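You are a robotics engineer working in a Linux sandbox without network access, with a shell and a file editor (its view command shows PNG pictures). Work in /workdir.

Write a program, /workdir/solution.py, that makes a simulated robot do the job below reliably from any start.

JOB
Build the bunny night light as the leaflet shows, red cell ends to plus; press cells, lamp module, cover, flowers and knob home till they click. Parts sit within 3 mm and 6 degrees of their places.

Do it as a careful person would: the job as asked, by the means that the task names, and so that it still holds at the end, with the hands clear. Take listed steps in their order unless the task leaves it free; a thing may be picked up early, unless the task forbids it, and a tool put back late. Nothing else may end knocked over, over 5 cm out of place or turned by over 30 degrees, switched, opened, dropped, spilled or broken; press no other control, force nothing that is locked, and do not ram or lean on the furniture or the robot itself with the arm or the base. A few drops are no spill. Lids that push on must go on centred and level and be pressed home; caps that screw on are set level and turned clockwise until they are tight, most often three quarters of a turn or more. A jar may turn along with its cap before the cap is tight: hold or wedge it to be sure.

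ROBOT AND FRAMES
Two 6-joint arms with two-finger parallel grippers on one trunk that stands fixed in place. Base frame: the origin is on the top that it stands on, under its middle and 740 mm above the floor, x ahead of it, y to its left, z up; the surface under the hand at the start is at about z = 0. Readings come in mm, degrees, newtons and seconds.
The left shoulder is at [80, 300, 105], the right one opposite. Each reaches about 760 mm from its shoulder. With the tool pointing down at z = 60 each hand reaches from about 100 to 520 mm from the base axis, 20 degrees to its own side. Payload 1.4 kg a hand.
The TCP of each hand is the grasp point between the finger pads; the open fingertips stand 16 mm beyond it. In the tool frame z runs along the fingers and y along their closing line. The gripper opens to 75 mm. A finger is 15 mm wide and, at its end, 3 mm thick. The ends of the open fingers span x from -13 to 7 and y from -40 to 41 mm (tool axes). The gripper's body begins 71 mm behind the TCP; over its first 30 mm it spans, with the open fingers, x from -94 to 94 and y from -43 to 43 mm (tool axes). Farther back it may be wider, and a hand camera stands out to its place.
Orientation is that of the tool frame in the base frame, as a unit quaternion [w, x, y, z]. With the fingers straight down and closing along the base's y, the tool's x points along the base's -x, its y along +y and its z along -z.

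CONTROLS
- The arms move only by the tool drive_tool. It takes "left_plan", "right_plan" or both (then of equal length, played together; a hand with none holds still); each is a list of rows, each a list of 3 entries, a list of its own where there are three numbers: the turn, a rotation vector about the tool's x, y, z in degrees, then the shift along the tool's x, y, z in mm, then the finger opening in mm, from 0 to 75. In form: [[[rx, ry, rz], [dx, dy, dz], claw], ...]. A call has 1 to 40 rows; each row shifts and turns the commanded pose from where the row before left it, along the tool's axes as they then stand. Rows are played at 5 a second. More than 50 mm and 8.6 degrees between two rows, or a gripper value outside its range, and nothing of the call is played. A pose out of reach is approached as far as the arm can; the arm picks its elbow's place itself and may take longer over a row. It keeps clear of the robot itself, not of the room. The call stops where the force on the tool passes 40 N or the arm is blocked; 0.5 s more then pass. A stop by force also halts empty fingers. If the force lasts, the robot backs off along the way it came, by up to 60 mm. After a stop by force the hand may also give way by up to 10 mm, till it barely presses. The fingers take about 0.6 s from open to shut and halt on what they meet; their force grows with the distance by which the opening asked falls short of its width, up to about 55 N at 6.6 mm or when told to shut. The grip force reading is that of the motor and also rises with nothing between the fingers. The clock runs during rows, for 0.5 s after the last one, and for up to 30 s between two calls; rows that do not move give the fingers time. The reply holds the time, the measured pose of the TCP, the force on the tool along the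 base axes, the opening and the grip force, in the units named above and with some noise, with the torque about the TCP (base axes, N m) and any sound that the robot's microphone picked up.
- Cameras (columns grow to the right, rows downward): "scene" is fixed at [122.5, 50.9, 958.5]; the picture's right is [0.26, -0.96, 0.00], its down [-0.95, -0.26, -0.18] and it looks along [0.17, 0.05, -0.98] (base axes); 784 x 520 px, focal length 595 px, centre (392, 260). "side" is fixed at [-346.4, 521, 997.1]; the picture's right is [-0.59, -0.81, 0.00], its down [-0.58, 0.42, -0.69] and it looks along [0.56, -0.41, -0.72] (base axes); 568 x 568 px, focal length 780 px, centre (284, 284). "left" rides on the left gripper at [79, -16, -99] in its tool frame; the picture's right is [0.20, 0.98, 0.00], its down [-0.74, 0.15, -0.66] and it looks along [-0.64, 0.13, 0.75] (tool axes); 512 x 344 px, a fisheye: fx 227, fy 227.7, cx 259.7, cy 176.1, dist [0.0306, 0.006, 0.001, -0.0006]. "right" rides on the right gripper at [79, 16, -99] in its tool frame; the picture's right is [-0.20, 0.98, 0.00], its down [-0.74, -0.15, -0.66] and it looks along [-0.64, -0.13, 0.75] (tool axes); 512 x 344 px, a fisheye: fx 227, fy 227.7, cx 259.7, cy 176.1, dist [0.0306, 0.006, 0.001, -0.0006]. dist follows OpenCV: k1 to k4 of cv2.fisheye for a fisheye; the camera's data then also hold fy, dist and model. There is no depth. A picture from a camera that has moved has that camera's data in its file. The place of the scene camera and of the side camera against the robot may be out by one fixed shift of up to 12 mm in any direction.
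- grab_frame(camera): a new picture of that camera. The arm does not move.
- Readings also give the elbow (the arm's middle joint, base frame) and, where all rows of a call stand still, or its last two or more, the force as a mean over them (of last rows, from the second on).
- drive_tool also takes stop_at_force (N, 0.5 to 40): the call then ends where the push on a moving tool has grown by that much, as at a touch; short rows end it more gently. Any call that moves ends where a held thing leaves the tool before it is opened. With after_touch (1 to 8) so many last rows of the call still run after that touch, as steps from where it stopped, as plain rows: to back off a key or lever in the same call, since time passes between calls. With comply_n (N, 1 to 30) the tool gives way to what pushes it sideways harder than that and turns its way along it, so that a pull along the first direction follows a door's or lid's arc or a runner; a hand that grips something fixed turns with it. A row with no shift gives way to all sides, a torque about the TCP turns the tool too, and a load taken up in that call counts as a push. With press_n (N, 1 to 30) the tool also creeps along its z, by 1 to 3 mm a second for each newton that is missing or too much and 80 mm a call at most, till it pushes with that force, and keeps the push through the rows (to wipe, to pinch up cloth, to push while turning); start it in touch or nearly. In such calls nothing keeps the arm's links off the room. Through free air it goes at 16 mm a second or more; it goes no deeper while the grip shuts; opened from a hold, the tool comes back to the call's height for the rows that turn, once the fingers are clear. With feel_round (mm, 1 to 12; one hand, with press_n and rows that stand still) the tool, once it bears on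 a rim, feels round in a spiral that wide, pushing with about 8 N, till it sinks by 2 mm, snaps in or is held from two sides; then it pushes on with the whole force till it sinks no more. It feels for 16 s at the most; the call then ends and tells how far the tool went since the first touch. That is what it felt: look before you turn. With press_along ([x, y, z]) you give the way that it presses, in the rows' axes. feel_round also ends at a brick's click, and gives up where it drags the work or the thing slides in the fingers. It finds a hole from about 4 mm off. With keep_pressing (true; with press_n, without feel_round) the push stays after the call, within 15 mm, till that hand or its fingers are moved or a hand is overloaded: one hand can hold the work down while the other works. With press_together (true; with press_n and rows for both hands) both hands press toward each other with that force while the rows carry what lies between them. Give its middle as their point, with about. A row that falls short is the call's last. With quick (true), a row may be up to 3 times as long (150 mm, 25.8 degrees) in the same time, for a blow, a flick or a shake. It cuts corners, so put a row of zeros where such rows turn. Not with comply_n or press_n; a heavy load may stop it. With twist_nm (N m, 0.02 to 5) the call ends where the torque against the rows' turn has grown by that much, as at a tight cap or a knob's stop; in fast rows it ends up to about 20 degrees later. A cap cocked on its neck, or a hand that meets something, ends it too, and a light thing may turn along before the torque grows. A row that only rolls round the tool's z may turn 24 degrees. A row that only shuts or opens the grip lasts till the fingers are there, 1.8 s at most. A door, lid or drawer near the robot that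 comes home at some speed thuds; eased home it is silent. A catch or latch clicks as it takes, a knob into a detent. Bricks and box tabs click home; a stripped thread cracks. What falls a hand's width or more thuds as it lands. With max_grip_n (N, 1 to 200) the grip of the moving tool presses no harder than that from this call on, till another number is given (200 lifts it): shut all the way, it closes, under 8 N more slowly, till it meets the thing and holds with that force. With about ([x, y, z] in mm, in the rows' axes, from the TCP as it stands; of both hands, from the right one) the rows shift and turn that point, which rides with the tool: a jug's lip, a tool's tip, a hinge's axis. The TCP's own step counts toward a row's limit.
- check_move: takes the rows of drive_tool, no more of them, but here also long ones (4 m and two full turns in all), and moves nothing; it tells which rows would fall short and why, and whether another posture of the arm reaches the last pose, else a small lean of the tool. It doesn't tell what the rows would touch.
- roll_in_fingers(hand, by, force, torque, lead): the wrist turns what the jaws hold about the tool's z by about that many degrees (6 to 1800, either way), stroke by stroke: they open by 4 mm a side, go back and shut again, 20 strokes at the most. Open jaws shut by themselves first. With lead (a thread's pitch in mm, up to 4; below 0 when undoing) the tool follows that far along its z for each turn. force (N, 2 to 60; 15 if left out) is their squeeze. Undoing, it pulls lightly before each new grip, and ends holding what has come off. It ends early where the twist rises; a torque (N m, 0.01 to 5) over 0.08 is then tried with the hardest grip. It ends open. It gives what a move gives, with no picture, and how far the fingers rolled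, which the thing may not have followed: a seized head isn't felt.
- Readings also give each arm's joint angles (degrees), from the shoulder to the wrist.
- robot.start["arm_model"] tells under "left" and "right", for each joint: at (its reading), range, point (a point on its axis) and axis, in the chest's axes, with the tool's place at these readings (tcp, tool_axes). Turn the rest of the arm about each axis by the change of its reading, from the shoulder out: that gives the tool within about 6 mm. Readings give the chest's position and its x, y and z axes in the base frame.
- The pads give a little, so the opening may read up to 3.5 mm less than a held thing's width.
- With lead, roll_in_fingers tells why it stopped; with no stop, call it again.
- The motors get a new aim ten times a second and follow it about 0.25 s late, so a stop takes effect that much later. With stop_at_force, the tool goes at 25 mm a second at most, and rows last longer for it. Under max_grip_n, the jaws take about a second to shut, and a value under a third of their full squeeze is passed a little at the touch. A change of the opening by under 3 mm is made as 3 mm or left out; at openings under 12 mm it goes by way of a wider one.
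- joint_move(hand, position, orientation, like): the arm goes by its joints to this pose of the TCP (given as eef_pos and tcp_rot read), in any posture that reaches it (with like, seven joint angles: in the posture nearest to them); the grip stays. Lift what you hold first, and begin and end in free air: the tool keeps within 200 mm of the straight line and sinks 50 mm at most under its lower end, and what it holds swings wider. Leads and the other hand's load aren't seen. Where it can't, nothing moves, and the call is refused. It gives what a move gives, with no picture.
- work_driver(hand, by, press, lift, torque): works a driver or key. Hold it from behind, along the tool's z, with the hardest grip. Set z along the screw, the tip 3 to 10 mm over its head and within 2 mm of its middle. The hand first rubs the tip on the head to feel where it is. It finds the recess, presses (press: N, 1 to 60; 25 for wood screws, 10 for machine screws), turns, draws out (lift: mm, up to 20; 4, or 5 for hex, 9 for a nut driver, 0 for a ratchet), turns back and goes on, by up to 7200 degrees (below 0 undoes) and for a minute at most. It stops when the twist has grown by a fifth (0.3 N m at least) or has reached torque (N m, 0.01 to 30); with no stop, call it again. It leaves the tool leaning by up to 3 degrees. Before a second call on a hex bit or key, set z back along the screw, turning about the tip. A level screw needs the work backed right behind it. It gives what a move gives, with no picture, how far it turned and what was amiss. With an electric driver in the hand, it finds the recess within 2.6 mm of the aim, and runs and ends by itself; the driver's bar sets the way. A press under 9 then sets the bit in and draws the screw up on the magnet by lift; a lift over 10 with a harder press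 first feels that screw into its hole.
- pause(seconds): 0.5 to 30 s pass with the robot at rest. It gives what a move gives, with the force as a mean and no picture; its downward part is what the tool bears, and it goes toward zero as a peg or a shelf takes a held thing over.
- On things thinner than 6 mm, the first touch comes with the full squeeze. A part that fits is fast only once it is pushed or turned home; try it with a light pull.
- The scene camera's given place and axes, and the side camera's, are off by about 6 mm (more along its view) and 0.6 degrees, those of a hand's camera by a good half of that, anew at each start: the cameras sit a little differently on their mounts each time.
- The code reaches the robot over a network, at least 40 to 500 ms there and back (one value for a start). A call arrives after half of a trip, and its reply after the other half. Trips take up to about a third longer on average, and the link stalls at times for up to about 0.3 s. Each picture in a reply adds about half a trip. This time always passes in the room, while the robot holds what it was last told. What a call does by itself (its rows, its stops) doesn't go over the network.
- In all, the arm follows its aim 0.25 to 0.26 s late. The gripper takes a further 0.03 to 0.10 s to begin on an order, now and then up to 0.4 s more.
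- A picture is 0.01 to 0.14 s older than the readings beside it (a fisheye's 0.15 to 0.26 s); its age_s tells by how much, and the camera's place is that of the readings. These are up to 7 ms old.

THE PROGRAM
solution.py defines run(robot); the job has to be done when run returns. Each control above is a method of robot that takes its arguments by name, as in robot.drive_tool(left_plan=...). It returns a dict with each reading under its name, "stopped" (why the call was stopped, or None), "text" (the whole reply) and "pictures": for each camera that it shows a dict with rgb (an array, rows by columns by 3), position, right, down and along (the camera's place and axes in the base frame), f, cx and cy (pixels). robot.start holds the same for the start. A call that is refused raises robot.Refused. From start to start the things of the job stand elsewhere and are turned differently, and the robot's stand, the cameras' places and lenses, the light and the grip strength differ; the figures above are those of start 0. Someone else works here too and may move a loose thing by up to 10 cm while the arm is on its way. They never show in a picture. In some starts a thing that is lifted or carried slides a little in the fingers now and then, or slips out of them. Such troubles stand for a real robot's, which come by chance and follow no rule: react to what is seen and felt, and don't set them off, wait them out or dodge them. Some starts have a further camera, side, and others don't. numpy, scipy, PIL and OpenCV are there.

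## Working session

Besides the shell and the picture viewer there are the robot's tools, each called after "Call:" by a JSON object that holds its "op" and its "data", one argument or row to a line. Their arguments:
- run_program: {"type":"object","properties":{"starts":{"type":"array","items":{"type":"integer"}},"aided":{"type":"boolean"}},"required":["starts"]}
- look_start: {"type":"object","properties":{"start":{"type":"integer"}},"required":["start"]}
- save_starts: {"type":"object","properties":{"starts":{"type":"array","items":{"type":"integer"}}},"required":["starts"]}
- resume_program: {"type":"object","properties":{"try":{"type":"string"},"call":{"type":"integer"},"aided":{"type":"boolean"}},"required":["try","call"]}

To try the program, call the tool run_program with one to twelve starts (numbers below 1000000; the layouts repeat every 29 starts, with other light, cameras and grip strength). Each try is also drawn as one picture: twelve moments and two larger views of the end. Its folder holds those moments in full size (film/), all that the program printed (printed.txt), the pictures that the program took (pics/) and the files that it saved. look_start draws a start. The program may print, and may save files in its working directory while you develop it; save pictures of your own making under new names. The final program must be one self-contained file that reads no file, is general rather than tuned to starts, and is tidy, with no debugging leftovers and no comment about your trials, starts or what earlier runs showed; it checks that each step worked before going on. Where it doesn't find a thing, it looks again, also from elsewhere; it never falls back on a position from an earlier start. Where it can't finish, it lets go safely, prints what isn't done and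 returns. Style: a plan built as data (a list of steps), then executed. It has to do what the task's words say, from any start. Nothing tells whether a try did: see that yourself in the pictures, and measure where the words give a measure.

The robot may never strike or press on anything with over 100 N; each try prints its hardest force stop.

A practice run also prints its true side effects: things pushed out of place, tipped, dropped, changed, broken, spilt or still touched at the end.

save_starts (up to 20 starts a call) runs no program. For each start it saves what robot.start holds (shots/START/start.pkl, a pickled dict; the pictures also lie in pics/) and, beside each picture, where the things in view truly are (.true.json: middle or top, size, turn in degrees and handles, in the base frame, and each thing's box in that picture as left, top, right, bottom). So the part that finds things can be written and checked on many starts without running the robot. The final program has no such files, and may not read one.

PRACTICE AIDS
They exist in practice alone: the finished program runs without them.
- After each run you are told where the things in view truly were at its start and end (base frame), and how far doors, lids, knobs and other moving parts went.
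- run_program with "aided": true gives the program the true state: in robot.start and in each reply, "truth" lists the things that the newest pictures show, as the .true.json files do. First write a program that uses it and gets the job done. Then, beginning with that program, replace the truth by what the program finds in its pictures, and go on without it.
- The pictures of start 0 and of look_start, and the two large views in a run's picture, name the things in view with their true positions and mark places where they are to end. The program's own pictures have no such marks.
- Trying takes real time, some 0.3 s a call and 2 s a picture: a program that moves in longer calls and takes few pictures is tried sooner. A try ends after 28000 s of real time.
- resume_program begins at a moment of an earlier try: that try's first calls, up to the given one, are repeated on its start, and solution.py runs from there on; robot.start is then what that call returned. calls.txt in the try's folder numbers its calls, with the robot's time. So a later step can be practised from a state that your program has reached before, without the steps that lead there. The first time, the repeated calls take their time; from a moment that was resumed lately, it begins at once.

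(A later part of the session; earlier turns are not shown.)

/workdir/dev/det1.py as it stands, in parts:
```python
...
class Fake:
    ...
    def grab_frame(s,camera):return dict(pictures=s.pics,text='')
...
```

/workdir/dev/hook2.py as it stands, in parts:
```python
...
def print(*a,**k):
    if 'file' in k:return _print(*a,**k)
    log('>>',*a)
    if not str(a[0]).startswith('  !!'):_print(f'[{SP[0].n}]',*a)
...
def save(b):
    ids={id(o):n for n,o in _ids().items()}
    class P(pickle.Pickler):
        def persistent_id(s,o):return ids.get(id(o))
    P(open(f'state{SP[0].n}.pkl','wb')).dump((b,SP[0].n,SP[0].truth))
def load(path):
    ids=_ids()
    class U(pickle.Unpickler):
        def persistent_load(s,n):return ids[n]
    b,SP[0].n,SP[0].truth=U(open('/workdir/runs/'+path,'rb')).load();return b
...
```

View /workdir/dev/v.png

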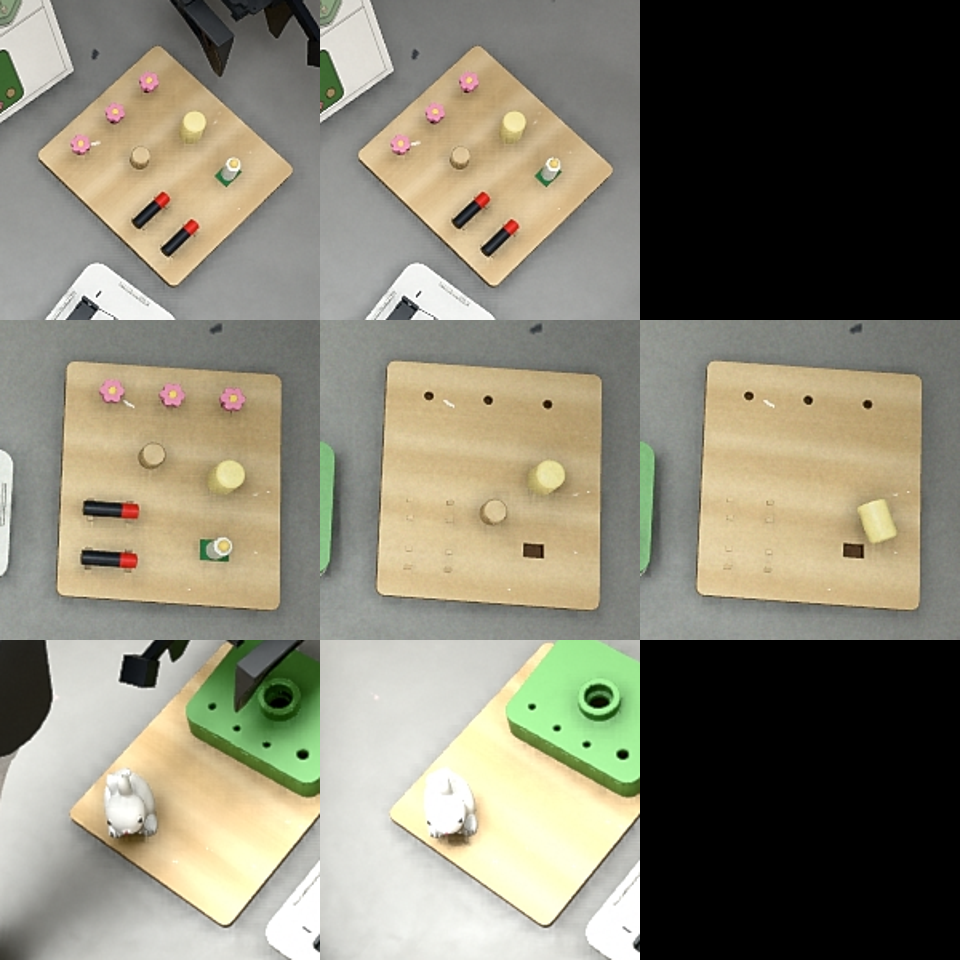

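Call:
{"op": "run_program", "data": {
  "starts": [248,249,250,251,252,253,254,255,256,257,258,259]
}}

```text
start 248: the program ran to its end; ended at 640 s after 254 calls; force stops 0; side effects: none; picture: runs/048_start248/film.png
truly, at the start (base frame, mm): night light base middle [291.0, 87.0, 29.0], turned -92.0 degrees; yellow diffuser middle [340.0, -168.0, 27.0], turned -89.0 degrees; hollow bunny shade middle [210.0, 252.0, 43.0], turned 122.0 degrees; battery cell middle [262.0, -67.0, 16.0], turned -91.0 degrees; battery cell middle [307.0, -67.0, 16.0], turned -91.0 degrees; lamp module middle [275.0, -162.0, 25.0], turned -91.0 degrees; green lamp cover middle [303.0, 418.0, 31.0], turned -83.0 degrees; wooden dimmer knob middle [358.0, -104.0, 18.0], turned -91.0 degrees; pink flower peg middle [415.0, -65.0, 16.0], turned -91.0 degrees; pink flower peg middle [414.0, -120.0, 16.0], turned -91.0 degrees; pink flower peg middle [413.0, -175.0, 16.0], turned -91.0 degrees; night light cover board middle [355.0, 312.0, 5.0], turned -91.0 degrees; night light fittings board middle [336.0, -123.0, 6.0], turned -91.0 degrees; night light leaflet middle [614.0, 79.0, 133.0], turned -85.0 degrees
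truly, at the end (base frame, mm): night light base middle [292.0, 87.0, 29.0], turned -92.0 degrees; yellow diffuser middle [293.0, 87.0, 64.0], turned -32.0 degrees; hollow bunny shade middle [293.0, 97.0, 98.0], turned -92.0 degrees; battery cell middle [323.0, 87.0, 25.0], turned -92.0 degrees; battery cell middle [261.0, 88.0, 25.0], turned -92.0 degrees; lamp module middle [292.0, 87.0, 39.0], turned 89.0 degrees; green lamp cover middle [292.0, 87.0, 37.0], turned -92.0 degrees; wooden dimmer knob middle [256.0, 40.0, 56.0], turned -154.0 degrees; pink flower peg middle [257.0, 140.0, 53.0], turned -91.0 degrees; pink flower peg middle [249.0, 108.0, 53.0], turned -91.0 degrees; pink flower peg middle [248.0, 75.0, 53.0], turned -151.0 degrees; night light cover board middle [355.0, 312.0, 5.0], turned -91.0 degrees; night light fittings board middle [336.0, -123.0, 6.0], turned -91.0 degrees
bunny: the bunny does not sit in its place
The night light is built.

start 249: the program ran to its end; ended at 643 s after 259 calls; force stops 0; side effects: none; picture: runs/048_start249/film.png
truly, at the start (base frame, mm): night light base middle [255.0, 57.0, 29.0], turned -166.0 degrees; yellow diffuser middle [390.0, -201.0, 27.0], turned -88.0 degrees; hollow bunny shade middle [307.0, 206.0, 47.0], turned 112.0 degrees; battery cell middle [310.0, -101.0, 16.0], turned -90.0 degrees; battery cell middle [355.0, -101.0, 16.0], turned -90.0 degrees; lamp module middle [325.0, -196.0, 25.0], turned -90.0 degrees; green lamp cover middle [403.0, 272.0, 32.0], turned -82.0 degrees; wooden dimmer knob middle [407.0, -136.0, 18.0], turned -90.0 degrees; pink flower peg middle [462.0, -96.0, 16.0], turned -90.0 degrees; pink flower peg middle [463.0,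 -151.0, 16.0], turned -90.0 degrees; pink flower peg middle [463.0, -206.0, 16.0], turned -90.0 degrees; night light cover board middle [354.0, 265.0, 5.0], turned -82.0 degrees; night light fittings board middle [385.0, -156.0, 6.0], turned -90.0 degrees; night light leaflet middle [644.0, 53.0, 133.0], turned -81.0 degrees
truly, at the end (base frame, mm): night light base middle [255.0, 57.0, 29.0], turned -166.0 degrees; yellow diffuser middle [255.0, 58.0, 64.0], turned -138.0 degrees; hollow bunny shade middle [265.0, 59.0, 98.0], turned -168.0 degrees; battery cell middle [248.0, 87.0, 25.0], turned -166.0 degrees; battery cell middle [263.0, 27.0, 25.0], turned -166.0 degrees; lamp module middle [255.0, 57.0, 39.0], turned 14.0 degrees; green lamp cover middle [255.0, 57.0, 37.0], turned -166.0 degrees; wooden dimmer knob middle [201.0, 79.0, 56.0], turned 75.0 degrees; pink flower peg middle [231.0, 96.0, 53.0], turned -45.0 degrees; pink flower peg middle [297.0, 105.0, 53.0], turned -45.0 degrees; pink flower peg middle [264.0, 104.0, 53.0], turned -45.0 degrees; night light cover board middle [354.0, 265.0, 5.0], turned -82.0 degrees; night light fittings board middle [385.0, -156.0, 6.0], turned -90.0 degrees
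The night light is built.

start 250: the program ran to its end; ended at 741 s after 300 calls; force stops 0; side effects: none; picture: runs/048_start250/film.png
truly, at the start (base frame, mm): night light base middle [271.0, 1.0, 29.0], turned 171.0 degrees; yellow diffuser middle [397.0, -247.0, 27.0], turned -79.0 degrees; hollow bunny shade middle [197.0, 175.0, 43.0], turned 68.0 degrees; battery cell middle [302.0, -161.0, 16.0], turned -80.0 degrees; battery cell middle [346.0, -154.0, 16.0], turned -80.0 degrees; lamp module middle [333.0, -252.0, 25.0], turned -80.0 degrees; green lamp cover middle [373.0, 208.0, 32.0], turned -30.0 degrees; wooden dimmer knob middle [403.0, -180.0, 18.0], turned -80.0 degrees; pink flower peg middle [452.0, -131.0, 16.0], turned -80.0 degrees; pink flower peg middle [461.0, -185.0, 16.0], turned -80.0 degrees; pink flower peg middle [470.0, -239.0, 16.0], turned -80.0 degrees; night light fittings board middle [385.0, -203.0, 6.0], turned -80.0 degrees; night light cover board middle [344.0, 208.0, 5.0], turned -86.0 degrees; night light leaflet middle [619.0, 10.0, 133.0], turned -87.0 degrees
truly, at the end (base frame, mm): night light base middle [272.0, 1.0, 29.0], turned 171.0 degrees; yellow diffuser middle [272.0, 0.0, 64.0], turned -129.0 degrees; hollow bunny shade middle [282.0, 0.0, 98.0], turned 170.0 degrees; battery cell middle [277.0, 31.0, 25.0], turned 171.0 degrees; battery cell middle [267.0, -30.0, 25.0], turned 171.0 degrees; lamp module middle [272.0, 1.0, 39.0], turned 171.0 degrees; green lamp cover middle [272.0, 1.0, 37.0], turned 171.0 degrees; wooden dimmer knob middle [230.0, 42.0, 56.0], turned 91.0 degrees; pink flower peg middle [329.0, 28.0, 53.0], turned 111.0 degrees; pink flower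 peg middle [265.0, 45.0, 53.0], turned 172.0 degrees; pink flower peg middle [297.0, 40.0, 53.0], turned 172.0 degrees; night light cover board middle [344.0, 208.0, 5.0], turned -86.0 degrees; night light fittings board middle [383.0, -203.0, 6.0], turned -80.0 degrees
bunny: the bunny has turned in the fingers
bunny: the bunny is not where it was
The night light is built.

start 251: the program ran to its end; ended at 603 s after 226 calls; force stops 0; side effects: none; picture: runs/048_start251/film.png
truly, at the start (base frame, mm): night light base middle [279.0, 92.0, 29.0], turned -80.0 degrees; yellow diffuser middle [360.0, -148.0, 27.0], turned -82.0 degrees; hollow bunny shade middle [370.0, 266.0, 47.0], turned 105.0 degrees; battery cell middle [269.0, -58.0, 16.0], turned -83.0 degrees; battery cell middle [314.0, -53.0, 16.0], turned -83.0 degrees; lamp module middle [295.0, -150.0, 25.0], turned -83.0 degrees; green lamp cover middle [352.0, 401.0, 32.0], turned -94.0 degrees; wooden dimmer knob middle [369.0, -81.0, 18.0], turned -83.0 degrees; pink flower peg middle [420.0, -35.0, 16.0], turned -83.0 degrees; pink flower peg middle [427.0, -90.0, 16.0], turned -83.0 degrees; pink flower peg middle [433.0, -145.0, 16.0], turned -83.0 degrees; night light cover board middle [313.0, 330.0, 5.0], turned -85.0 degrees; night light fittings board middle [350.0, -104.0, 6.0], turned -83.0 degrees; night light leaflet middle [585.0, 141.0, 133.0], turned -91.0 degrees
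truly, at the end (base frame, mm): night light base middle [279.0, 92.0, 29.0], turned -80.0 degrees; yellow diffuser middle [279.0, 92.0, 64.0], turned 70.0 degrees; hollow bunny shade middle [278.0, 102.0, 98.0], turned -82.0 degrees; battery cell middle [309.0, 98.0, 25.0], turned -81.0 degrees; battery cell middle [248.0, 87.0, 25.0], turned -81.0 degrees; lamp module middle [279.0, 92.0, 39.0], turned 100.0 degrees; green lamp cover middle [279.0, 92.0, 37.0], turned -81.0 degrees; wooden dimmer knob middle [253.0, 39.0, 56.0], turned -102.0 degrees; pink flower peg middle [239.0, 71.0, 53.0], turned 158.0 degrees; pink flower peg middle [233.0, 104.0, 53.0], turned 160.0 degrees; pink flower peg middle [235.0, 138.0, 53.0], turned 99.0 degrees; night light cover board middle [313.0, 330.0, 5.0], turned -85.0 degrees
The night light is built.

start 252: the program ran to its end; ended at 584 s after 234 calls; force stops 0; side effects: none; picture: runs/048_start252/film.png
truly, at the start (base frame, mm): night light base middle [265.0, 111.0, 29.0], turned -92.0 degrees; yellow diffuser middle [325.0, -131.0, 27.0], turned -87.0 degrees; hollow bunny shade middle [243.0, 369.0, 47.0], turned 65.0 degrees; battery cell middle [243.0, -33.0, 16.0], turned -89.0 degrees; battery cell middle [288.0, -32.0, 16.0], turned -89.0 degrees; lamp module middle [260.0, -128.0, 25.0], turned -89.0 degrees; green lamp cover middle [375.0, 414.0, 32.0], turned -87.0 degrees; wooden dimmer knob middle [341.0, -66.0, 18.0], turned -89.0 degrees; pink flower peg middle [396.0, -24.0, 16.0], turned -89.0 degrees; pink flower peg middle [397.0, -79.0, 16.0], turned -89.0 degrees; pink flower peg middle [398.0, -134.0, 16.0], turned -89.0 degrees; night light cover board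 middle [329.0, 344.0, 5.0], turned -85.0 degrees; night light fittings board middle [319.0, -86.0, 6.0], turned -89.0 degrees; night light leaflet middle [595.0, 56.0, 133.0], turned -92.0 degrees
truly, at the end (base frame, mm): night light base middle [264.0, 111.0, 29.0], turned -92.0 degrees; yellow diffuser middle [265.0, 111.0, 64.0], turned 88.0 degrees; hollow bunny shade middle [266.0, 120.0, 98.0], turned -93.0 degrees; battery cell middle [233.0, 112.0, 25.0], turned -91.0 degrees; battery cell middle [295.0, 110.0, 25.0], turned -91.0 degrees; lamp module middle [265.0, 111.0, 39.0], turned -92.0 degrees; green lamp cover middle [264.0, 111.0, 37.0], turned -92.0 degrees; wooden dimmer knob middle [229.0, 64.0, 56.0], turned -119.0 degrees; pink flower peg middle [230.0, 164.0, 53.0], turned -32.0 degrees; pink flower peg middle [221.0, 98.0, 53.0], turned 148.0 degrees; pink flower peg middle [222.0, 131.0, 53.0], turned -150.0 degrees; night light cover board middle [329.0, 344.0, 5.0], turned -85.0 degrees
The night light is built.

start 253: the program ran to its end; ended at 727 s after 272 calls; force stops 0; side effects: none; picture: runs/048_start253/film.png
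truly, at the start (base frame, mm): night light base middle [302.0, 151.0, 29.0], turned -91.0 degrees; yellow diffuser middle [385.0, -97.0, 27.0], turned -81.0 degrees; hollow bunny shade middle [211.0, 298.0, 45.0], turned 154.0 degrees; battery cell middle [294.0, -7.0, 16.0], turned -83.0 degrees; battery cell middle [339.0, -2.0, 16.0], turned -83.0 degrees; lamp module middle [320.0, -100.0, 25.0], turned -83.0 degrees; green lamp cover middle [357.0, 488.0, 31.0], turned -109.0 degrees; wooden dimmer knob middle [395.0, -31.0, 18.0], turned -83.0 degrees; pink flower peg middle [446.0, 16.0, 16.0], turned -83.0 degrees; pink flower peg middle [452.0, -39.0, 16.0], turned -83.0 degrees; pink flower peg middle [458.0, -94.0, 16.0], turned -83.0 degrees; night light cover board middle [335.0, 380.0, 5.0], turned -83.0 degrees; night light leaflet middle [618.0, 252.0, 133.0], turned -86.0 degrees; night light fittings board middle [375.0, -53.0, 6.0], turned -83.0 degrees
truly, at the end (base frame, mm): night light base middle [302.0, 151.0, 29.0], turned -90.0 degrees; yellow diffuser middle [302.0, 151.0, 64.0], turned -59.0 degrees; hollow bunny shade middle [302.0, 161.0, 98.0], turned -89.0 degrees; battery cell middle [333.0, 151.0, 25.0], turned -91.0 degrees; battery cell middle [271.0, 151.0, 25.0], turned -91.0 degrees; lamp module middle [302.0, 151.0, 39.0], turned 89.0 degrees; green lamp cover middle [302.0, 151.0, 37.0], turned -90.0 degrees; wooden dimmer knob middle [268.0, 103.0, 56.0], turned 97.0 degrees; pink flower peg middle [266.0, 203.0, 53.0], turned 151.0 degrees; pink flower peg middle [259.0, 170.0, 53.0], turned -150.0 degrees; pink flower peg middle [259.0, 137.0, 53.0], turned -95.0 degrees; night light cover board middle [335.0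, 380.0, 5.0], turned -83.0 degrees
The night light is built.

start 254: the program ran to its end; ended at 670 s after 275 calls; force stops 0; side effects: none; picture: runs/048_start254/film.png
truly, at the start (base frame, mm): night light base middle [268.0, 52.0, 29.0], turned -69.0 degrees; yellow diffuser middle [335.0, -230.0, 27.0], turned -91.0 degrees; hollow bunny shade middle [317.0, 367.0, 43.0], turned -90.0 degrees; battery cell middle [261.0, -126.0, 16.0], turned -93.0 degrees; battery cell middle [306.0, -128.0, 16.0], turned -93.0 degrees; lamp module middle [271.0, -222.0, 25.0], turned -93.0 degrees; green lamp cover middle [414.0, 247.0, 32.0], turned -93.0 degrees; wooden dimmer knob middle [356.0, -166.0, 18.0], turned -93.0 degrees; pink flower peg middle [414.0, -129.0, 16.0], turned -93.0 degrees; pink flower peg middle [411.0, -184.0, 16.0], turned -93.0 degrees; pink flower peg middle [408.0, -238.0, 16.0], turned -93.0 degrees; night light cover board middle [364.0, 249.0, 5.0], turned -93.0 degrees; night light fittings board middle [333.0, -185.0, 6.0], turned -93.0 degrees; night light leaflet middle [614.0, -43.0, 133.0], turned -91.0 degrees
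truly, at the end (base frame, mm): night light base middle [268.0, 53.0, 29.0], turned -69.0 degrees; yellow diffuser middle [269.0, 53.0, 64.0], turned -132.0 degrees; hollow bunny shade middle [265.0, 63.0, 98.0], turned -70.0 degrees; battery cell middle [297.0, 64.0, 25.0], turned -69.0 degrees; battery cell middle [239.0, 41.0, 25.0], turned -68.0 degrees; lamp module middle [268.0, 53.0, 39.0], turned -70.0 degrees; green lamp cover middle [268.0, 53.0, 37.0], turned -69.0 degrees; wooden dimmer knob middle [254.0, -5.0, 56.0], turned -173.0 degrees; pink flower peg middle [221.0, 55.0, 53.0], turned -9.0 degrees; pink flower peg middle [233.0, 24.0, 53.0], turned -8.0 degrees; pink flower peg middle [215.0, 88.0, 53.0], turned -127.0 degrees; night light cover board middle [364.0, 249.0, 5.0], turned -93.0 degrees; night light fittings board middle [333.0, -185.0, 6.0], turned -93.0 degrees
knob: the knob slipped out of the fingers
bunny: the bunny does not sit in its place
The night light is built.

start 255: the program ran to its end; ended at 594 s after 233 calls; force stops 0; side effects: none; picture: runs/048_start255/film.png
truly, at the start (base frame, mm): night light base middle [326.0, 9.0, 29.0], turned -97.0 degrees; yellow diffuser middle [342.0, -247.0, 27.0], turned -98.0 degrees; hollow bunny shade middle [303.0, 182.0, 47.0], turned 39.0 degrees; battery cell middle [280.0, -135.0, 16.0], turned -100.0 degrees; battery cell middle [325.0, -142.0, 16.0], turned -100.0 degrees; lamp module middle [279.0, -231.0, 25.0], turned -100.0 degrees; green lamp cover middle [442.0, 187.0, 32.0], turned -97.0 degrees; wooden dimmer knob middle [370.0, -186.0, 18.0], turned -100.0 degrees; pink flower peg middle [432.0, -156.0, 16.0], turned -100.0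 degrees; pink flower peg middle [422.0, -210.0, 16.0], turned -100.0 degrees; pink flower peg middle [413.0, -265.0, 16.0], turned -100.0 degrees; night light cover board middle [392.0, 194.0, 5.0], turned -97.0 degrees; night light fittings board middle [345.0, -202.0, 6.0], turned -100.0 degrees; night light leaflet middle [613.0, -21.0, 133.0], turned -95.0 degrees
truly, at the end (base frame, mm): night light base middle [326.0, 9.0, 29.0], turned -97.0 degrees; yellow diffuser middle [327.0, 9.0, 64.0], turned -127.0 degrees; hollow bunny shade middle [327.0, 19.0, 98.0], turned -98.0 degrees; battery cell middle [295.0, 13.0, 25.0], turned -97.0 degrees; battery cell middle [357.0, 5.0, 25.0], turned -97.0 degrees; lamp module middle [326.0, 9.0, 39.0], turned -96.0 degrees; green lamp cover middle [326.0, 9.0, 37.0], turned -97.0 degrees; wooden dimmer knob middle [287.0, -35.0, 56.0], turned -141.0 degrees; pink flower peg middle [296.0, 65.0, 53.0], turned 143.0 degrees; pink flower peg middle [282.0, 1.0, 53.0], turned -37.0 degrees; pink flower peg middle [286.0, 33.0, 53.0], turned -98.0 degrees; night light fittings board middle [344.0, -202.0, 6.0], turned -100.0 degrees; night light cover board middle [392.0, 194.0, 5.0], turned -97.0 degrees
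The night light is built.

start 256: the program ran to its end; ended at 648 s after 232 calls; force stops 0; side effects: none; picture: runs/048_start256/film.png
truly, at the start (base frame, mm): night light base middle [280.0, 70.0, 29.0], turned -96.0 degrees; yellow diffuser middle [340.0, -176.0, 27.0], turned -86.0 degrees; hollow bunny shade middle [258.0, 286.0, 47.0], turned -57.0 degrees; battery cell middle [256.0, -80.0, 16.0], turned -87.0 degrees; battery cell middle [301.0, -78.0, 16.0], turned -87.0 degrees; lamp module middle [275.0, -174.0, 25.0], turned -87.0 degrees; green lamp cover middle [375.0, 301.0, 32.0], turned -93.0 degrees; wooden dimmer knob middle [355.0, -110.0, 18.0], turned -87.0 degrees; pink flower peg middle [409.0, -68.0, 16.0], turned -87.0 degrees; pink flower peg middle [411.0, -123.0, 16.0], turned -87.0 degrees; pink flower peg middle [414.0, -178.0, 16.0], turned -87.0 degrees; night light cover board middle [325.0, 304.0, 5.0], turned -93.0 degrees; night light fittings board middle [334.0, -131.0, 6.0], turned -87.0 degrees; night light leaflet middle [611.0, 53.0, 133.0], turned -82.0 degrees
truly, at the end (base frame, mm): night light base middle [280.0, 70.0, 29.0], turned -95.0 degrees; yellow diffuser middle [279.0, 70.0, 64.0], turned -96.0 degrees; hollow bunny shade middle [281.0, 79.0, 98.0], turned -99.0 degrees; battery cell middle [310.0, 67.0, 25.0], turned -95.0 degrees; battery cell middle [249.0, 73.0, 25.0], turned -96.0 degrees; lamp module middle [280.0, 70.0, 39.0], turned 85.0 degrees; green lamp cover middle [280.0, 70.0, 37.0], turned -95.0 degrees; wooden dimmer knob middle [241.0, 26.0, 56.0], turned -122.0 degrees; pink flower peg middle [235.0, 60.0, 53.0], turned -96.0 degrees; pink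 flower peg middle [239.0, 93.0, 53.0], turned -36.0 degrees; pink flower peg middle [249.0, 125.0, 53.0], turned -155.0 degrees; night light cover board middle [325.0, 304.0, 5.0], turned -93.0 degrees; night light fittings board middle [332.0, -132.0, 6.0], turned -87.0 degrees
The night light is built.

start 257: the program ran to its end; ended at 577 s after 223 calls; force stops 0; side effects: none; picture: runs/048_start257/film.png
truly, at the start (base frame, mm): night light base middle [326.0, 44.0, 29.0], turned -112.0 degrees; yellow diffuser middle [352.0, -215.0, 27.0], turned -94.0 degrees; hollow bunny shade middle [291.0, 203.0, 47.0], turned 136.0 degrees; battery cell middle [283.0, -107.0, 16.0], turned -96.0 degrees; battery cell middle [328.0, -112.0, 16.0], turned -96.0 degrees; lamp module middle [288.0, -203.0, 25.0], turned -96.0 degrees; green lamp cover middle [470.0, 244.0, 32.0], turned -99.0 degrees; wooden dimmer knob middle [376.0, -152.0, 18.0], turned -96.0 degrees; pink flower peg middle [436.0, -119.0, 16.0], turned -96.0 degrees; pink flower peg middle [430.0, -173.0, 16.0], turned -96.0 degrees; pink flower peg middle [424.0, -228.0, 16.0], turned -96.0 degrees; night light cover board middle [421.0, 252.0, 5.0], turned -99.0 degrees; night light fittings board middle [352.0, -170.0, 6.0], turned -96.0 degrees; night light leaflet middle [674.0, 106.0, 133.0], turned -94.0 degrees
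truly, at the end (base frame, mm): night light base middle [326.0, 44.0, 29.0], turned -112.0 degrees; yellow diffuser middle [326.0, 44.0, 64.0], turned 38.0 degrees; hollow bunny shade middle [330.0, 53.0, 98.0], turned -112.0 degrees; battery cell middle [297.0, 55.0, 25.0], turned -112.0 degrees; lamp module middle [326.0, 44.0, 39.0], turned -112.0 degrees; green lamp cover middle [326.0, 44.0, 37.0], turned -111.0 degrees; wooden dimmer knob middle [276.0, 12.0, 56.0], turned -152.0 degrees; pink flower peg middle [280.0, 46.0, 53.0], turned -53.0 degrees; pink flower peg middle [293.0, 77.0, 53.0], turned -171.0 degrees; pink flower peg middle [311.0, 105.0, 53.0], turned 128.0 degrees; night light cover board middle [421.0, 252.0, 5.0], turned -99.0 degrees; night light fittings board middle [352.0, -170.0, 6.0], turned -96.0 degrees
The night light is built.

start 258: the program ran to its end; ended at 630 s after 229 calls; force stops 0; side effects: none; picture: runs/048_start258/film.png
truly, at the start (base frame, mm): night light base middle [242.0, 35.0, 29.0], turned -92.0 degrees; yellow diffuser middle [275.0, -225.0, 27.0], turned -90.0 degrees; hollow bunny shade middle [194.0, 213.0, 47.0], turned 74.0 degrees; battery cell middle [199.0, -122.0, 16.0], turned -92.0 degrees; battery cell middle [244.0, -124.0, 16.0], turned -92.0 degrees; lamp module middle [211.0, -218.0, 25.0], turned -92.0 degrees; green lamp cover middle [358.0, 323.0, 32.0], turned 136.0 degrees; wooden dimmer knob middle [295.0, -161.0, 18.0], turned -92.0 degrees; pink flower peg middle [352.0, -123.0, 16.0], turned -92.0 degrees; pink flower peg middle [350.0, -178.0, 16.0], turned -92.0 degrees; pink flower peg middle [348.0, -233.0, 16.0], turned -92.0 degrees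; night light cover board middle [315.0, 237.0, 5.0], turned -99.0 degrees; night light fittings board middle [272.0, -180.0, 6.0], turned -92.0 degrees; night light leaflet middle [581.0, 89.0, 133.0], turned -90.0 degrees
truly, at the end (base frame, mm): night light base middle [242.0, 35.0, 29.0], turned -92.0 degrees; yellow diffuser middle [243.0, 34.0, 64.0], turned -122.0 degrees; hollow bunny shade middle [242.0, 44.0, 98.0], turned -94.0 degrees; battery cell middle [211.0, 36.0, 25.0], turned -92.0 degrees; battery cell middle [273.0, 34.0, 25.0], turned -92.0 degrees; lamp module middle [242.0, 35.0, 39.0], turned -92.0 degrees; green lamp cover middle [242.0, 35.0, 37.0], turned -92.0 degrees; wooden dimmer knob middle [206.0, -12.0, 56.0], turned -124.0 degrees; pink flower peg middle [200.0, 55.0, 53.0], turned -32.0 degrees; pink flower peg middle [199.0, 23.0, 53.0], turned -31.0 degrees; pink flower peg middle [208.0, 88.0, 53.0], turned -33.0 degrees; night light cover board middle [315.0, 237.0, 5.0], turned -99.0 degrees; night light fittings board middle [271.0, -180.0, 6.0], turned -92.0 degrees
The night light is built.

start 259: the program ran to its end; ended at 1025 s after 385 calls; force stops 0; side effects: none; picture: runs/048_start259/film.png
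truly, at the start (base frame, mm): night light base middle [324.0, -67.0, 29.0], turned -95.0 degrees; yellow diffuser middle [346.0, -335.0, 27.0], turned -93.0 degrees; hollow bunny shade middle [307.0, 65.0, 47.0], turned 142.0 degrees; battery cell middle [275.0, -228.0, 16.0], turned -95.0 degrees; battery cell middle [320.0, -232.0, 16.0], turned -95.0 degrees; lamp module middle [282.0, -324.0, 25.0], turned -95.0 degrees; green lamp cover middle [454.0, 128.0, 32.0], turned -94.0 degrees; wooden dimmer knob middle [368.0, -271.0, 18.0], turned -95.0 degrees; pink flower peg middle [428.0, -236.0, 16.0], turned -95.0 degrees; pink flower peg middle [423.0, -291.0, 16.0], turned -95.0 degrees; pink flower peg middle [418.0, -346.0, 16.0], turned -95.0 degrees; night light fittings board middle [345.0, -289.0, 6.0], turned -95.0 degrees; night light cover board middle [404.0, 131.0, 5.0], turned -94.0 degrees; night light leaflet middle [652.0, -156.0, 133.0], turned -93.0 degrees
truly, at the end (base frame, mm): night light base middle [329.0, -66.0, 29.0], turned -92.0 degrees; yellow diffuser middle [330.0, -66.0, 64.0], turned -2.0 degrees; hollow bunny shade middle [330.0, -57.0, 98.0], turned -91.0 degrees; battery cell middle [298.0, -65.0, 25.0], turned -92.0 degrees; battery cell middle [360.0, -67.0, 25.0], turned -92.0 degrees; lamp module middle [329.0, -66.0, 39.0], turned -92.0 degrees; green lamp cover middle [329.0, -66.0, 37.0], turned -92.0 degrees; wooden dimmer knob middle [293.0, -113.0, 56.0], turned -161.0 degrees; pink flower peg middle [287.0, -45.0, 53.0], turned -33.0 degrees; pink flower peg middle [286.0, -78.0, 53.0], turned -33.0 degrees; pink flower peg middle [295.0, -13.0, 53.0], turned -151.0 degrees; night light fittings board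 middle [344.0, -289.0, 6.0], turned -95.0 degrees
cover: the cover would not go home
diffuser: the diffuser is not where it was
bunny: the bunny is not where it was
The night light is built.
```

View /workdir/runs/048_start259/film.png

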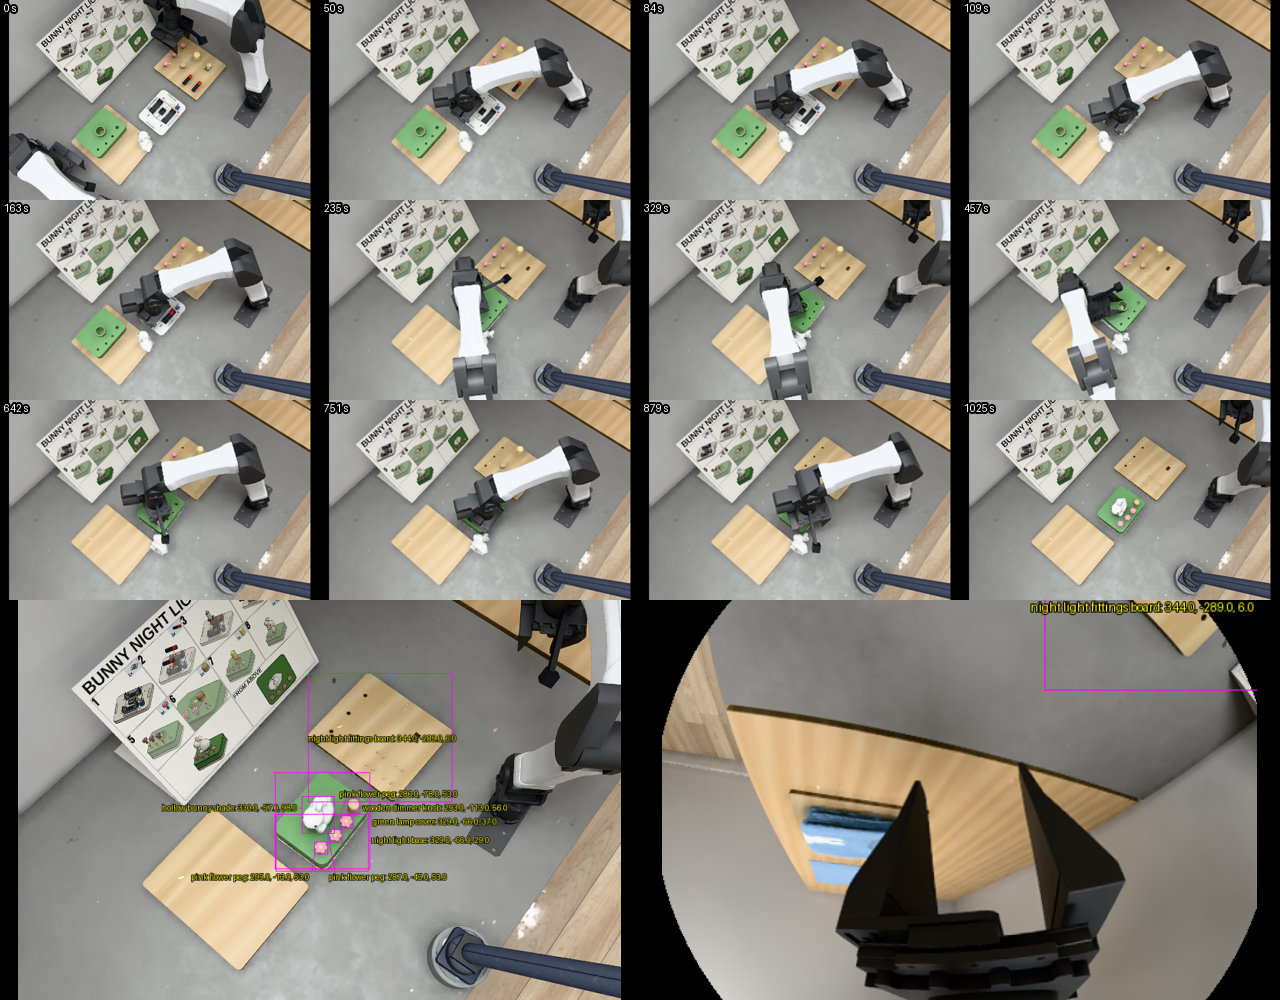

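View /workdir/runs/048_start250/film.png

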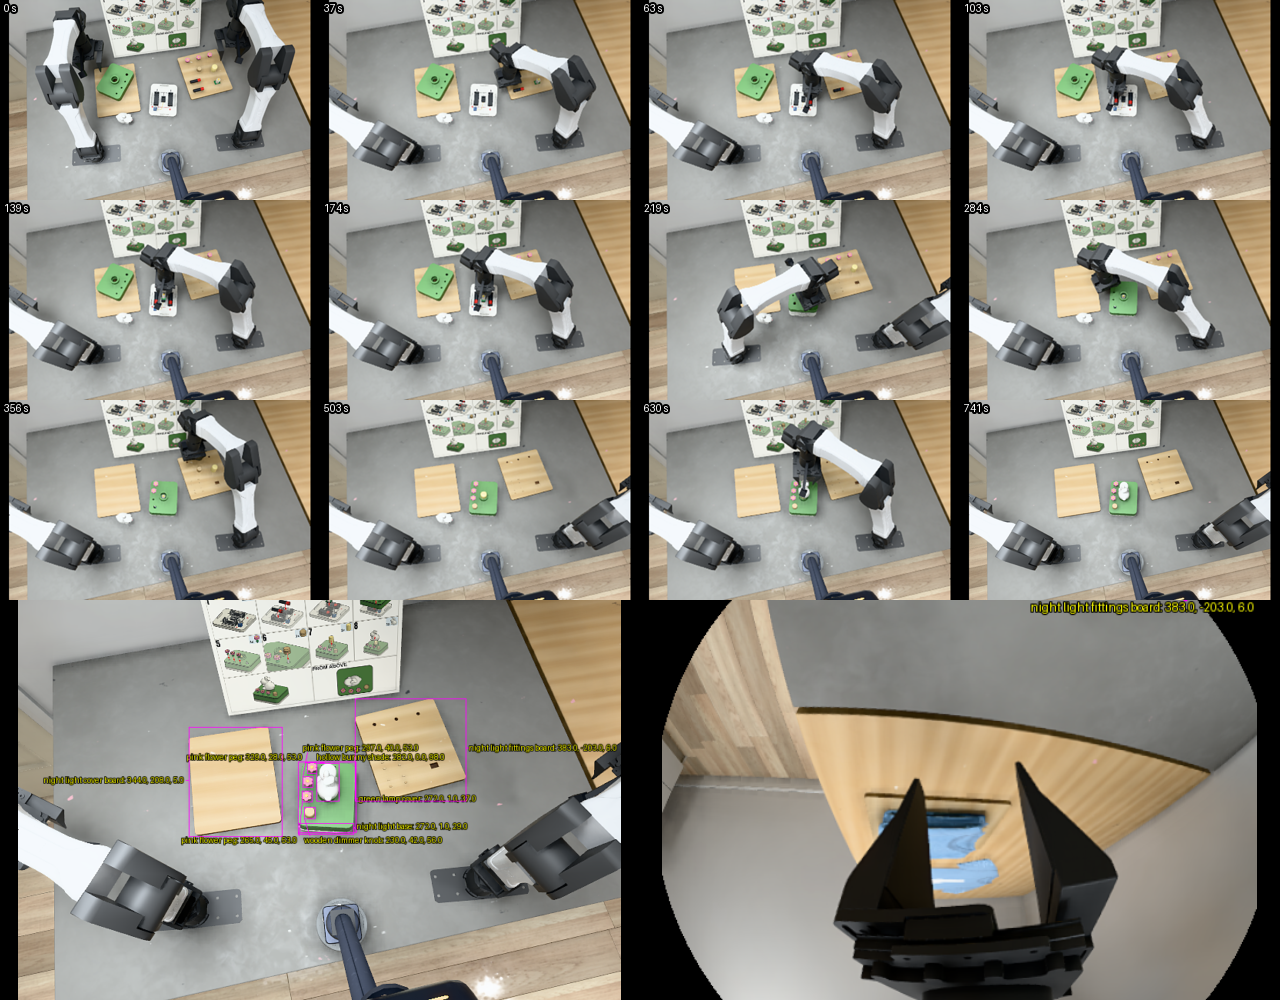

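```bash
cd /workdir/runs; ls 048_start259/pics/*.png | sed 's/.*\///;s/.png//' | tr '\n' ' '
```

```text
000_left 000_right 000_scene 000_side 004_scene 007_right 009_right 012_right 017_right 022_right 027_right 033_right 046_right 048_right 054_right 058_right 070_right 072_right 077_right 079_right 084_right 088_right 100_left 103_left 105_left 107_left 109_left 114_left 117_left 120_left 144_left 149_left 173_left 178_left 182_left 206_left 208_left 212_left 235_left 244_left 247_left 249_left 254_left 256_left 261_left 265_left 268_left 280_right 282_right 288_right 292_right 302_right 304_right 308_right 312_right 322_right 324_right 328_right 330_right 340_right 342_right 346_right 348_right 358_right 360_right 364_right 366_right 368_right 372_right 375_right 385_right 387_right 389_right 394_right 396_right 399_right 403_right 411_right 414_right 416_right 419_right 423_right 425_right 437_right 
```

```bash
cd /workdir/dev && ls ../runs/048_start259/film; ./q <<'E'
import glob,json,numpy as np
from PIL import Image
R='../runs/048_start259/'
fs=sorted(glob.glob(R+'film/*.png'))
a=[np.array(Image.open(f).convert('RGB').crop((230,180,490,440)).resize((400,400),Image.BICUBIC)) for f in fs[4:10] ]
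a=[a[0],a[1],a[2],a[4]]
b=[np.array(Image.open(R+f'pics/{n}_left.png').convert('RGB').rotate(180).crop((56,0,456,344))) for n in ('107','109','114','120','144','173','206','235')]
Image.fromarray(np.vstack([np.hstack(a),np.hstack(b[:4]),np.hstack(b[4:])])).save('v.png')
E
```

```text
00_0s.png
01_50s.png
02_84s.png
03_109s.png
04_163s.png
05_235s.png
06_329s.png
07_457s.png
08_642s.png
09_751s.png
10_879s.png
11_1025s.png
```

View /workdir/dev/v.png

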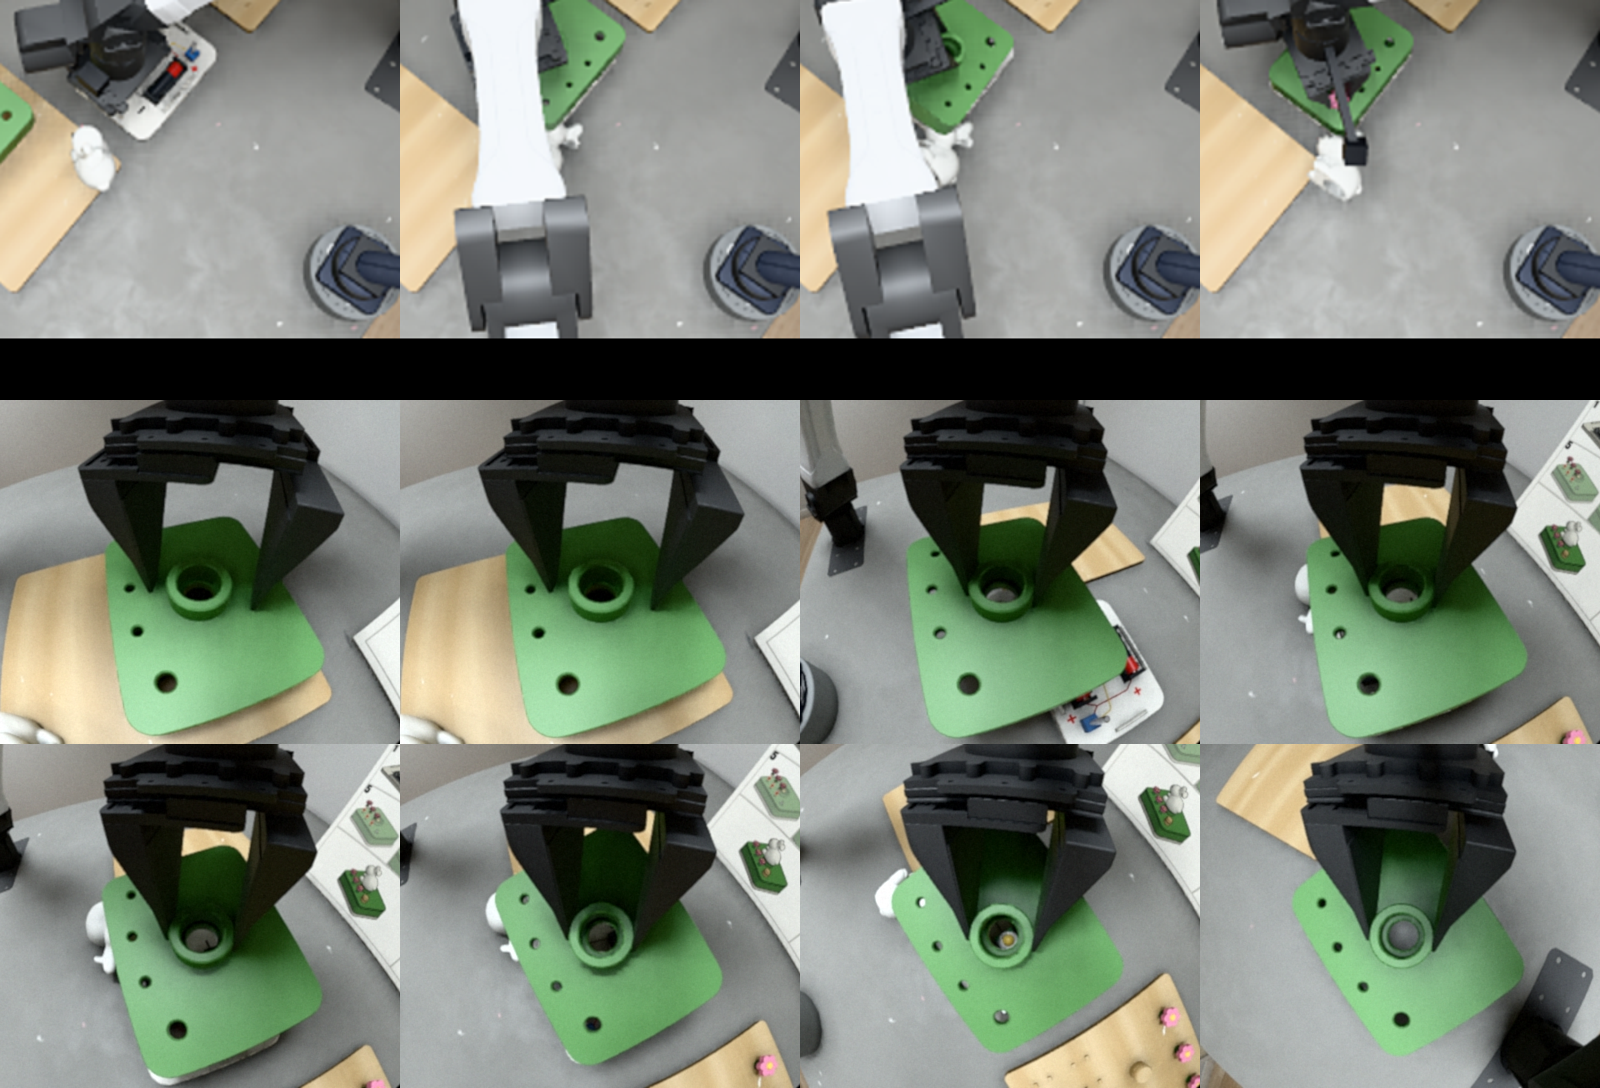

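```bash
cd /workdir && sed -n '84,104p' runs/048_start259/calls.txt | tr '\n' ';'; cat > solution.py <<'E'
def run(robot):
    s=robot.start
    print(s['t'] if 't' in s else None,s.get('left_eef_pos'),s['text'][-300:])
    for c in ('side','scene'):
        r=robot.grab_frame(camera=c)
        print([(t['name'][:12],t['centre'],t['tilt']) for t in r['truth'] if 'bunny' in t['name'] or 'lamp cover' in t['name']])
E
cd dev; ./q <<'E'
import json
for n in ('107','109','114','117','120'):
    p=json.load(open(f'../runs/048_start259/pics/{n}_left.json'));print(n,p['position'],p['along'])
E
```

```text
84 207.6 s drive_tool;85 207.7 s grab_frame;86 209.7 s drive_tool;87 210.8 s drive_tool;88 217.8 s drive_tool;89 217.9 s grab_frame;90 222.5 s drive_tool;91 222.7 s grab_frame;92 225.8 s drive_tool;93 228.2 s drive_tool;94 228.4 s grab_frame;95 234.6 s drive_tool;96 237.0 s drive_tool;97 240.3 s drive_tool;98 244.0 s drive_tool;99 246.5 s drive_tool;100 249.6 s drive_tool;101 252.5 s drive_tool;102 255.0 s drive_tool;103 258.1 s drive_tool;104 260.9 s drive_tool;107 [416.7, 50.5, 158.8] [0.3012, 0.5808, -0.7563]
109 [416.0, 52.0, 158.5] [0.3024, 0.5809, -0.7558]
114 [200.0, -87.8, 238.6] [0.3004, 0.573, -0.7625]
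117 [282.1, -140.3, 227.6] [0.3112, 0.5568, -0.7701]
120 [283.9, -143.4, 225.1] [0.3072, 0.5528, -0.7746]
```

Call:
{"op": "resume_program", "data": {
  "try": "048_start259",
  "call": 88,
  "aided": true
}}

```text
start 259: the program ran to its end; ended at 218 s after 2 calls; force stops 0; side effects: nl cover is still touched; picture: runs/049_start259/film.png
truly, at the start (base frame, mm): night light base middle [324.0, -67.0, 29.0], turned -95.0 degrees; yellow diffuser middle [346.0, -335.0, 27.0], turned -93.0 degrees; hollow bunny shade middle [307.0, 65.0, 47.0], turned 142.0 degrees; battery cell middle [275.0, -228.0, 16.0], turned -95.0 degrees; battery cell middle [320.0, -232.0, 16.0], turned -95.0 degrees; lamp module middle [282.0, -324.0, 25.0], turned -95.0 degrees; green lamp cover middle [454.0, 128.0, 32.0], turned -94.0 degrees; wooden dimmer knob middle [368.0, -271.0, 18.0], turned -95.0 degrees; pink flower peg middle [428.0, -236.0, 16.0], turned -95.0 degrees; pink flower peg middle [423.0, -291.0, 16.0], turned -95.0 degrees; pink flower peg middle [418.0, -346.0, 16.0], turned -95.0 degrees; night light fittings board middle [345.0, -289.0, 6.0], turned -95.0 degrees; night light cover board middle [404.0, 131.0, 5.0], turned -94.0 degrees; night light leaflet middle [652.0, -156.0, 133.0], turned -93.0 degrees
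truly, at the end (base frame, mm): night light base middle [324.0, -66.0, 29.0], turned -95.0 degrees; yellow diffuser middle [349.0, -365.0, 27.0], turned -90.0 degrees; hollow bunny shade middle [261.0, 6.0, 25.0], turned 156.0 degrees; battery cell middle [293.0, -64.0, 25.0], turned -95.0 degrees; battery cell middle [355.0, -69.0, 25.0], turned -95.0 degrees; lamp module middle [324.0, -66.0, 39.0], turned -94.0 degrees; green lamp cover middle [241.0, -8.0, 109.0], turned -95.0 degrees; wooden dimmer knob middle [368.0, -271.0, 18.0], turned -95.0 degrees; pink flower peg middle [427.0, -236.0, 16.0], turned -95.0 degrees; pink flower peg middle [423.0, -291.0, 16.0], turned -95.0 degrees; pink flower peg middle [418.0, -346.0, 16.0], turned -95.0 degrees; night light cover board middle [404.0, 131.0, 5.0], turned -94.0 degrees; night light fittings board middle [345.0, -289.0, 6.0], turned -95.0 degrees; night light leaflet middle [652.0, -156.0, 133.0], turned -93.0 degrees
217.8 [236.2, -16.4, 137.5] _opening: 23.8
right_gripper_force: 0.1
right_joint angles: [-59.6, -15.0, 0.0, 102.7, 71.7, 89.5, 0.1]
right_elbow: [36.0, -258.1, 359.9]
left joints allow a turn about the tool's z of: [230.0, -10.0]
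chest position: [-0.1, 0.1, 105.0]
chest axes: [[1.0, 0.0, 0.0], [0.0, 1.0, 0.0], [0.0, 0.0, 1.0]]
[('hollow bunny', [261.0, 6.0, 25.0], 96), ('green lamp c', [241.0, -8.0, 109.0], 1)]
[('hollow bunny', [261.0, 6.0, 25.0], 96), ('green lamp c', [241.0, -8.0, 109.0], 1)]
```

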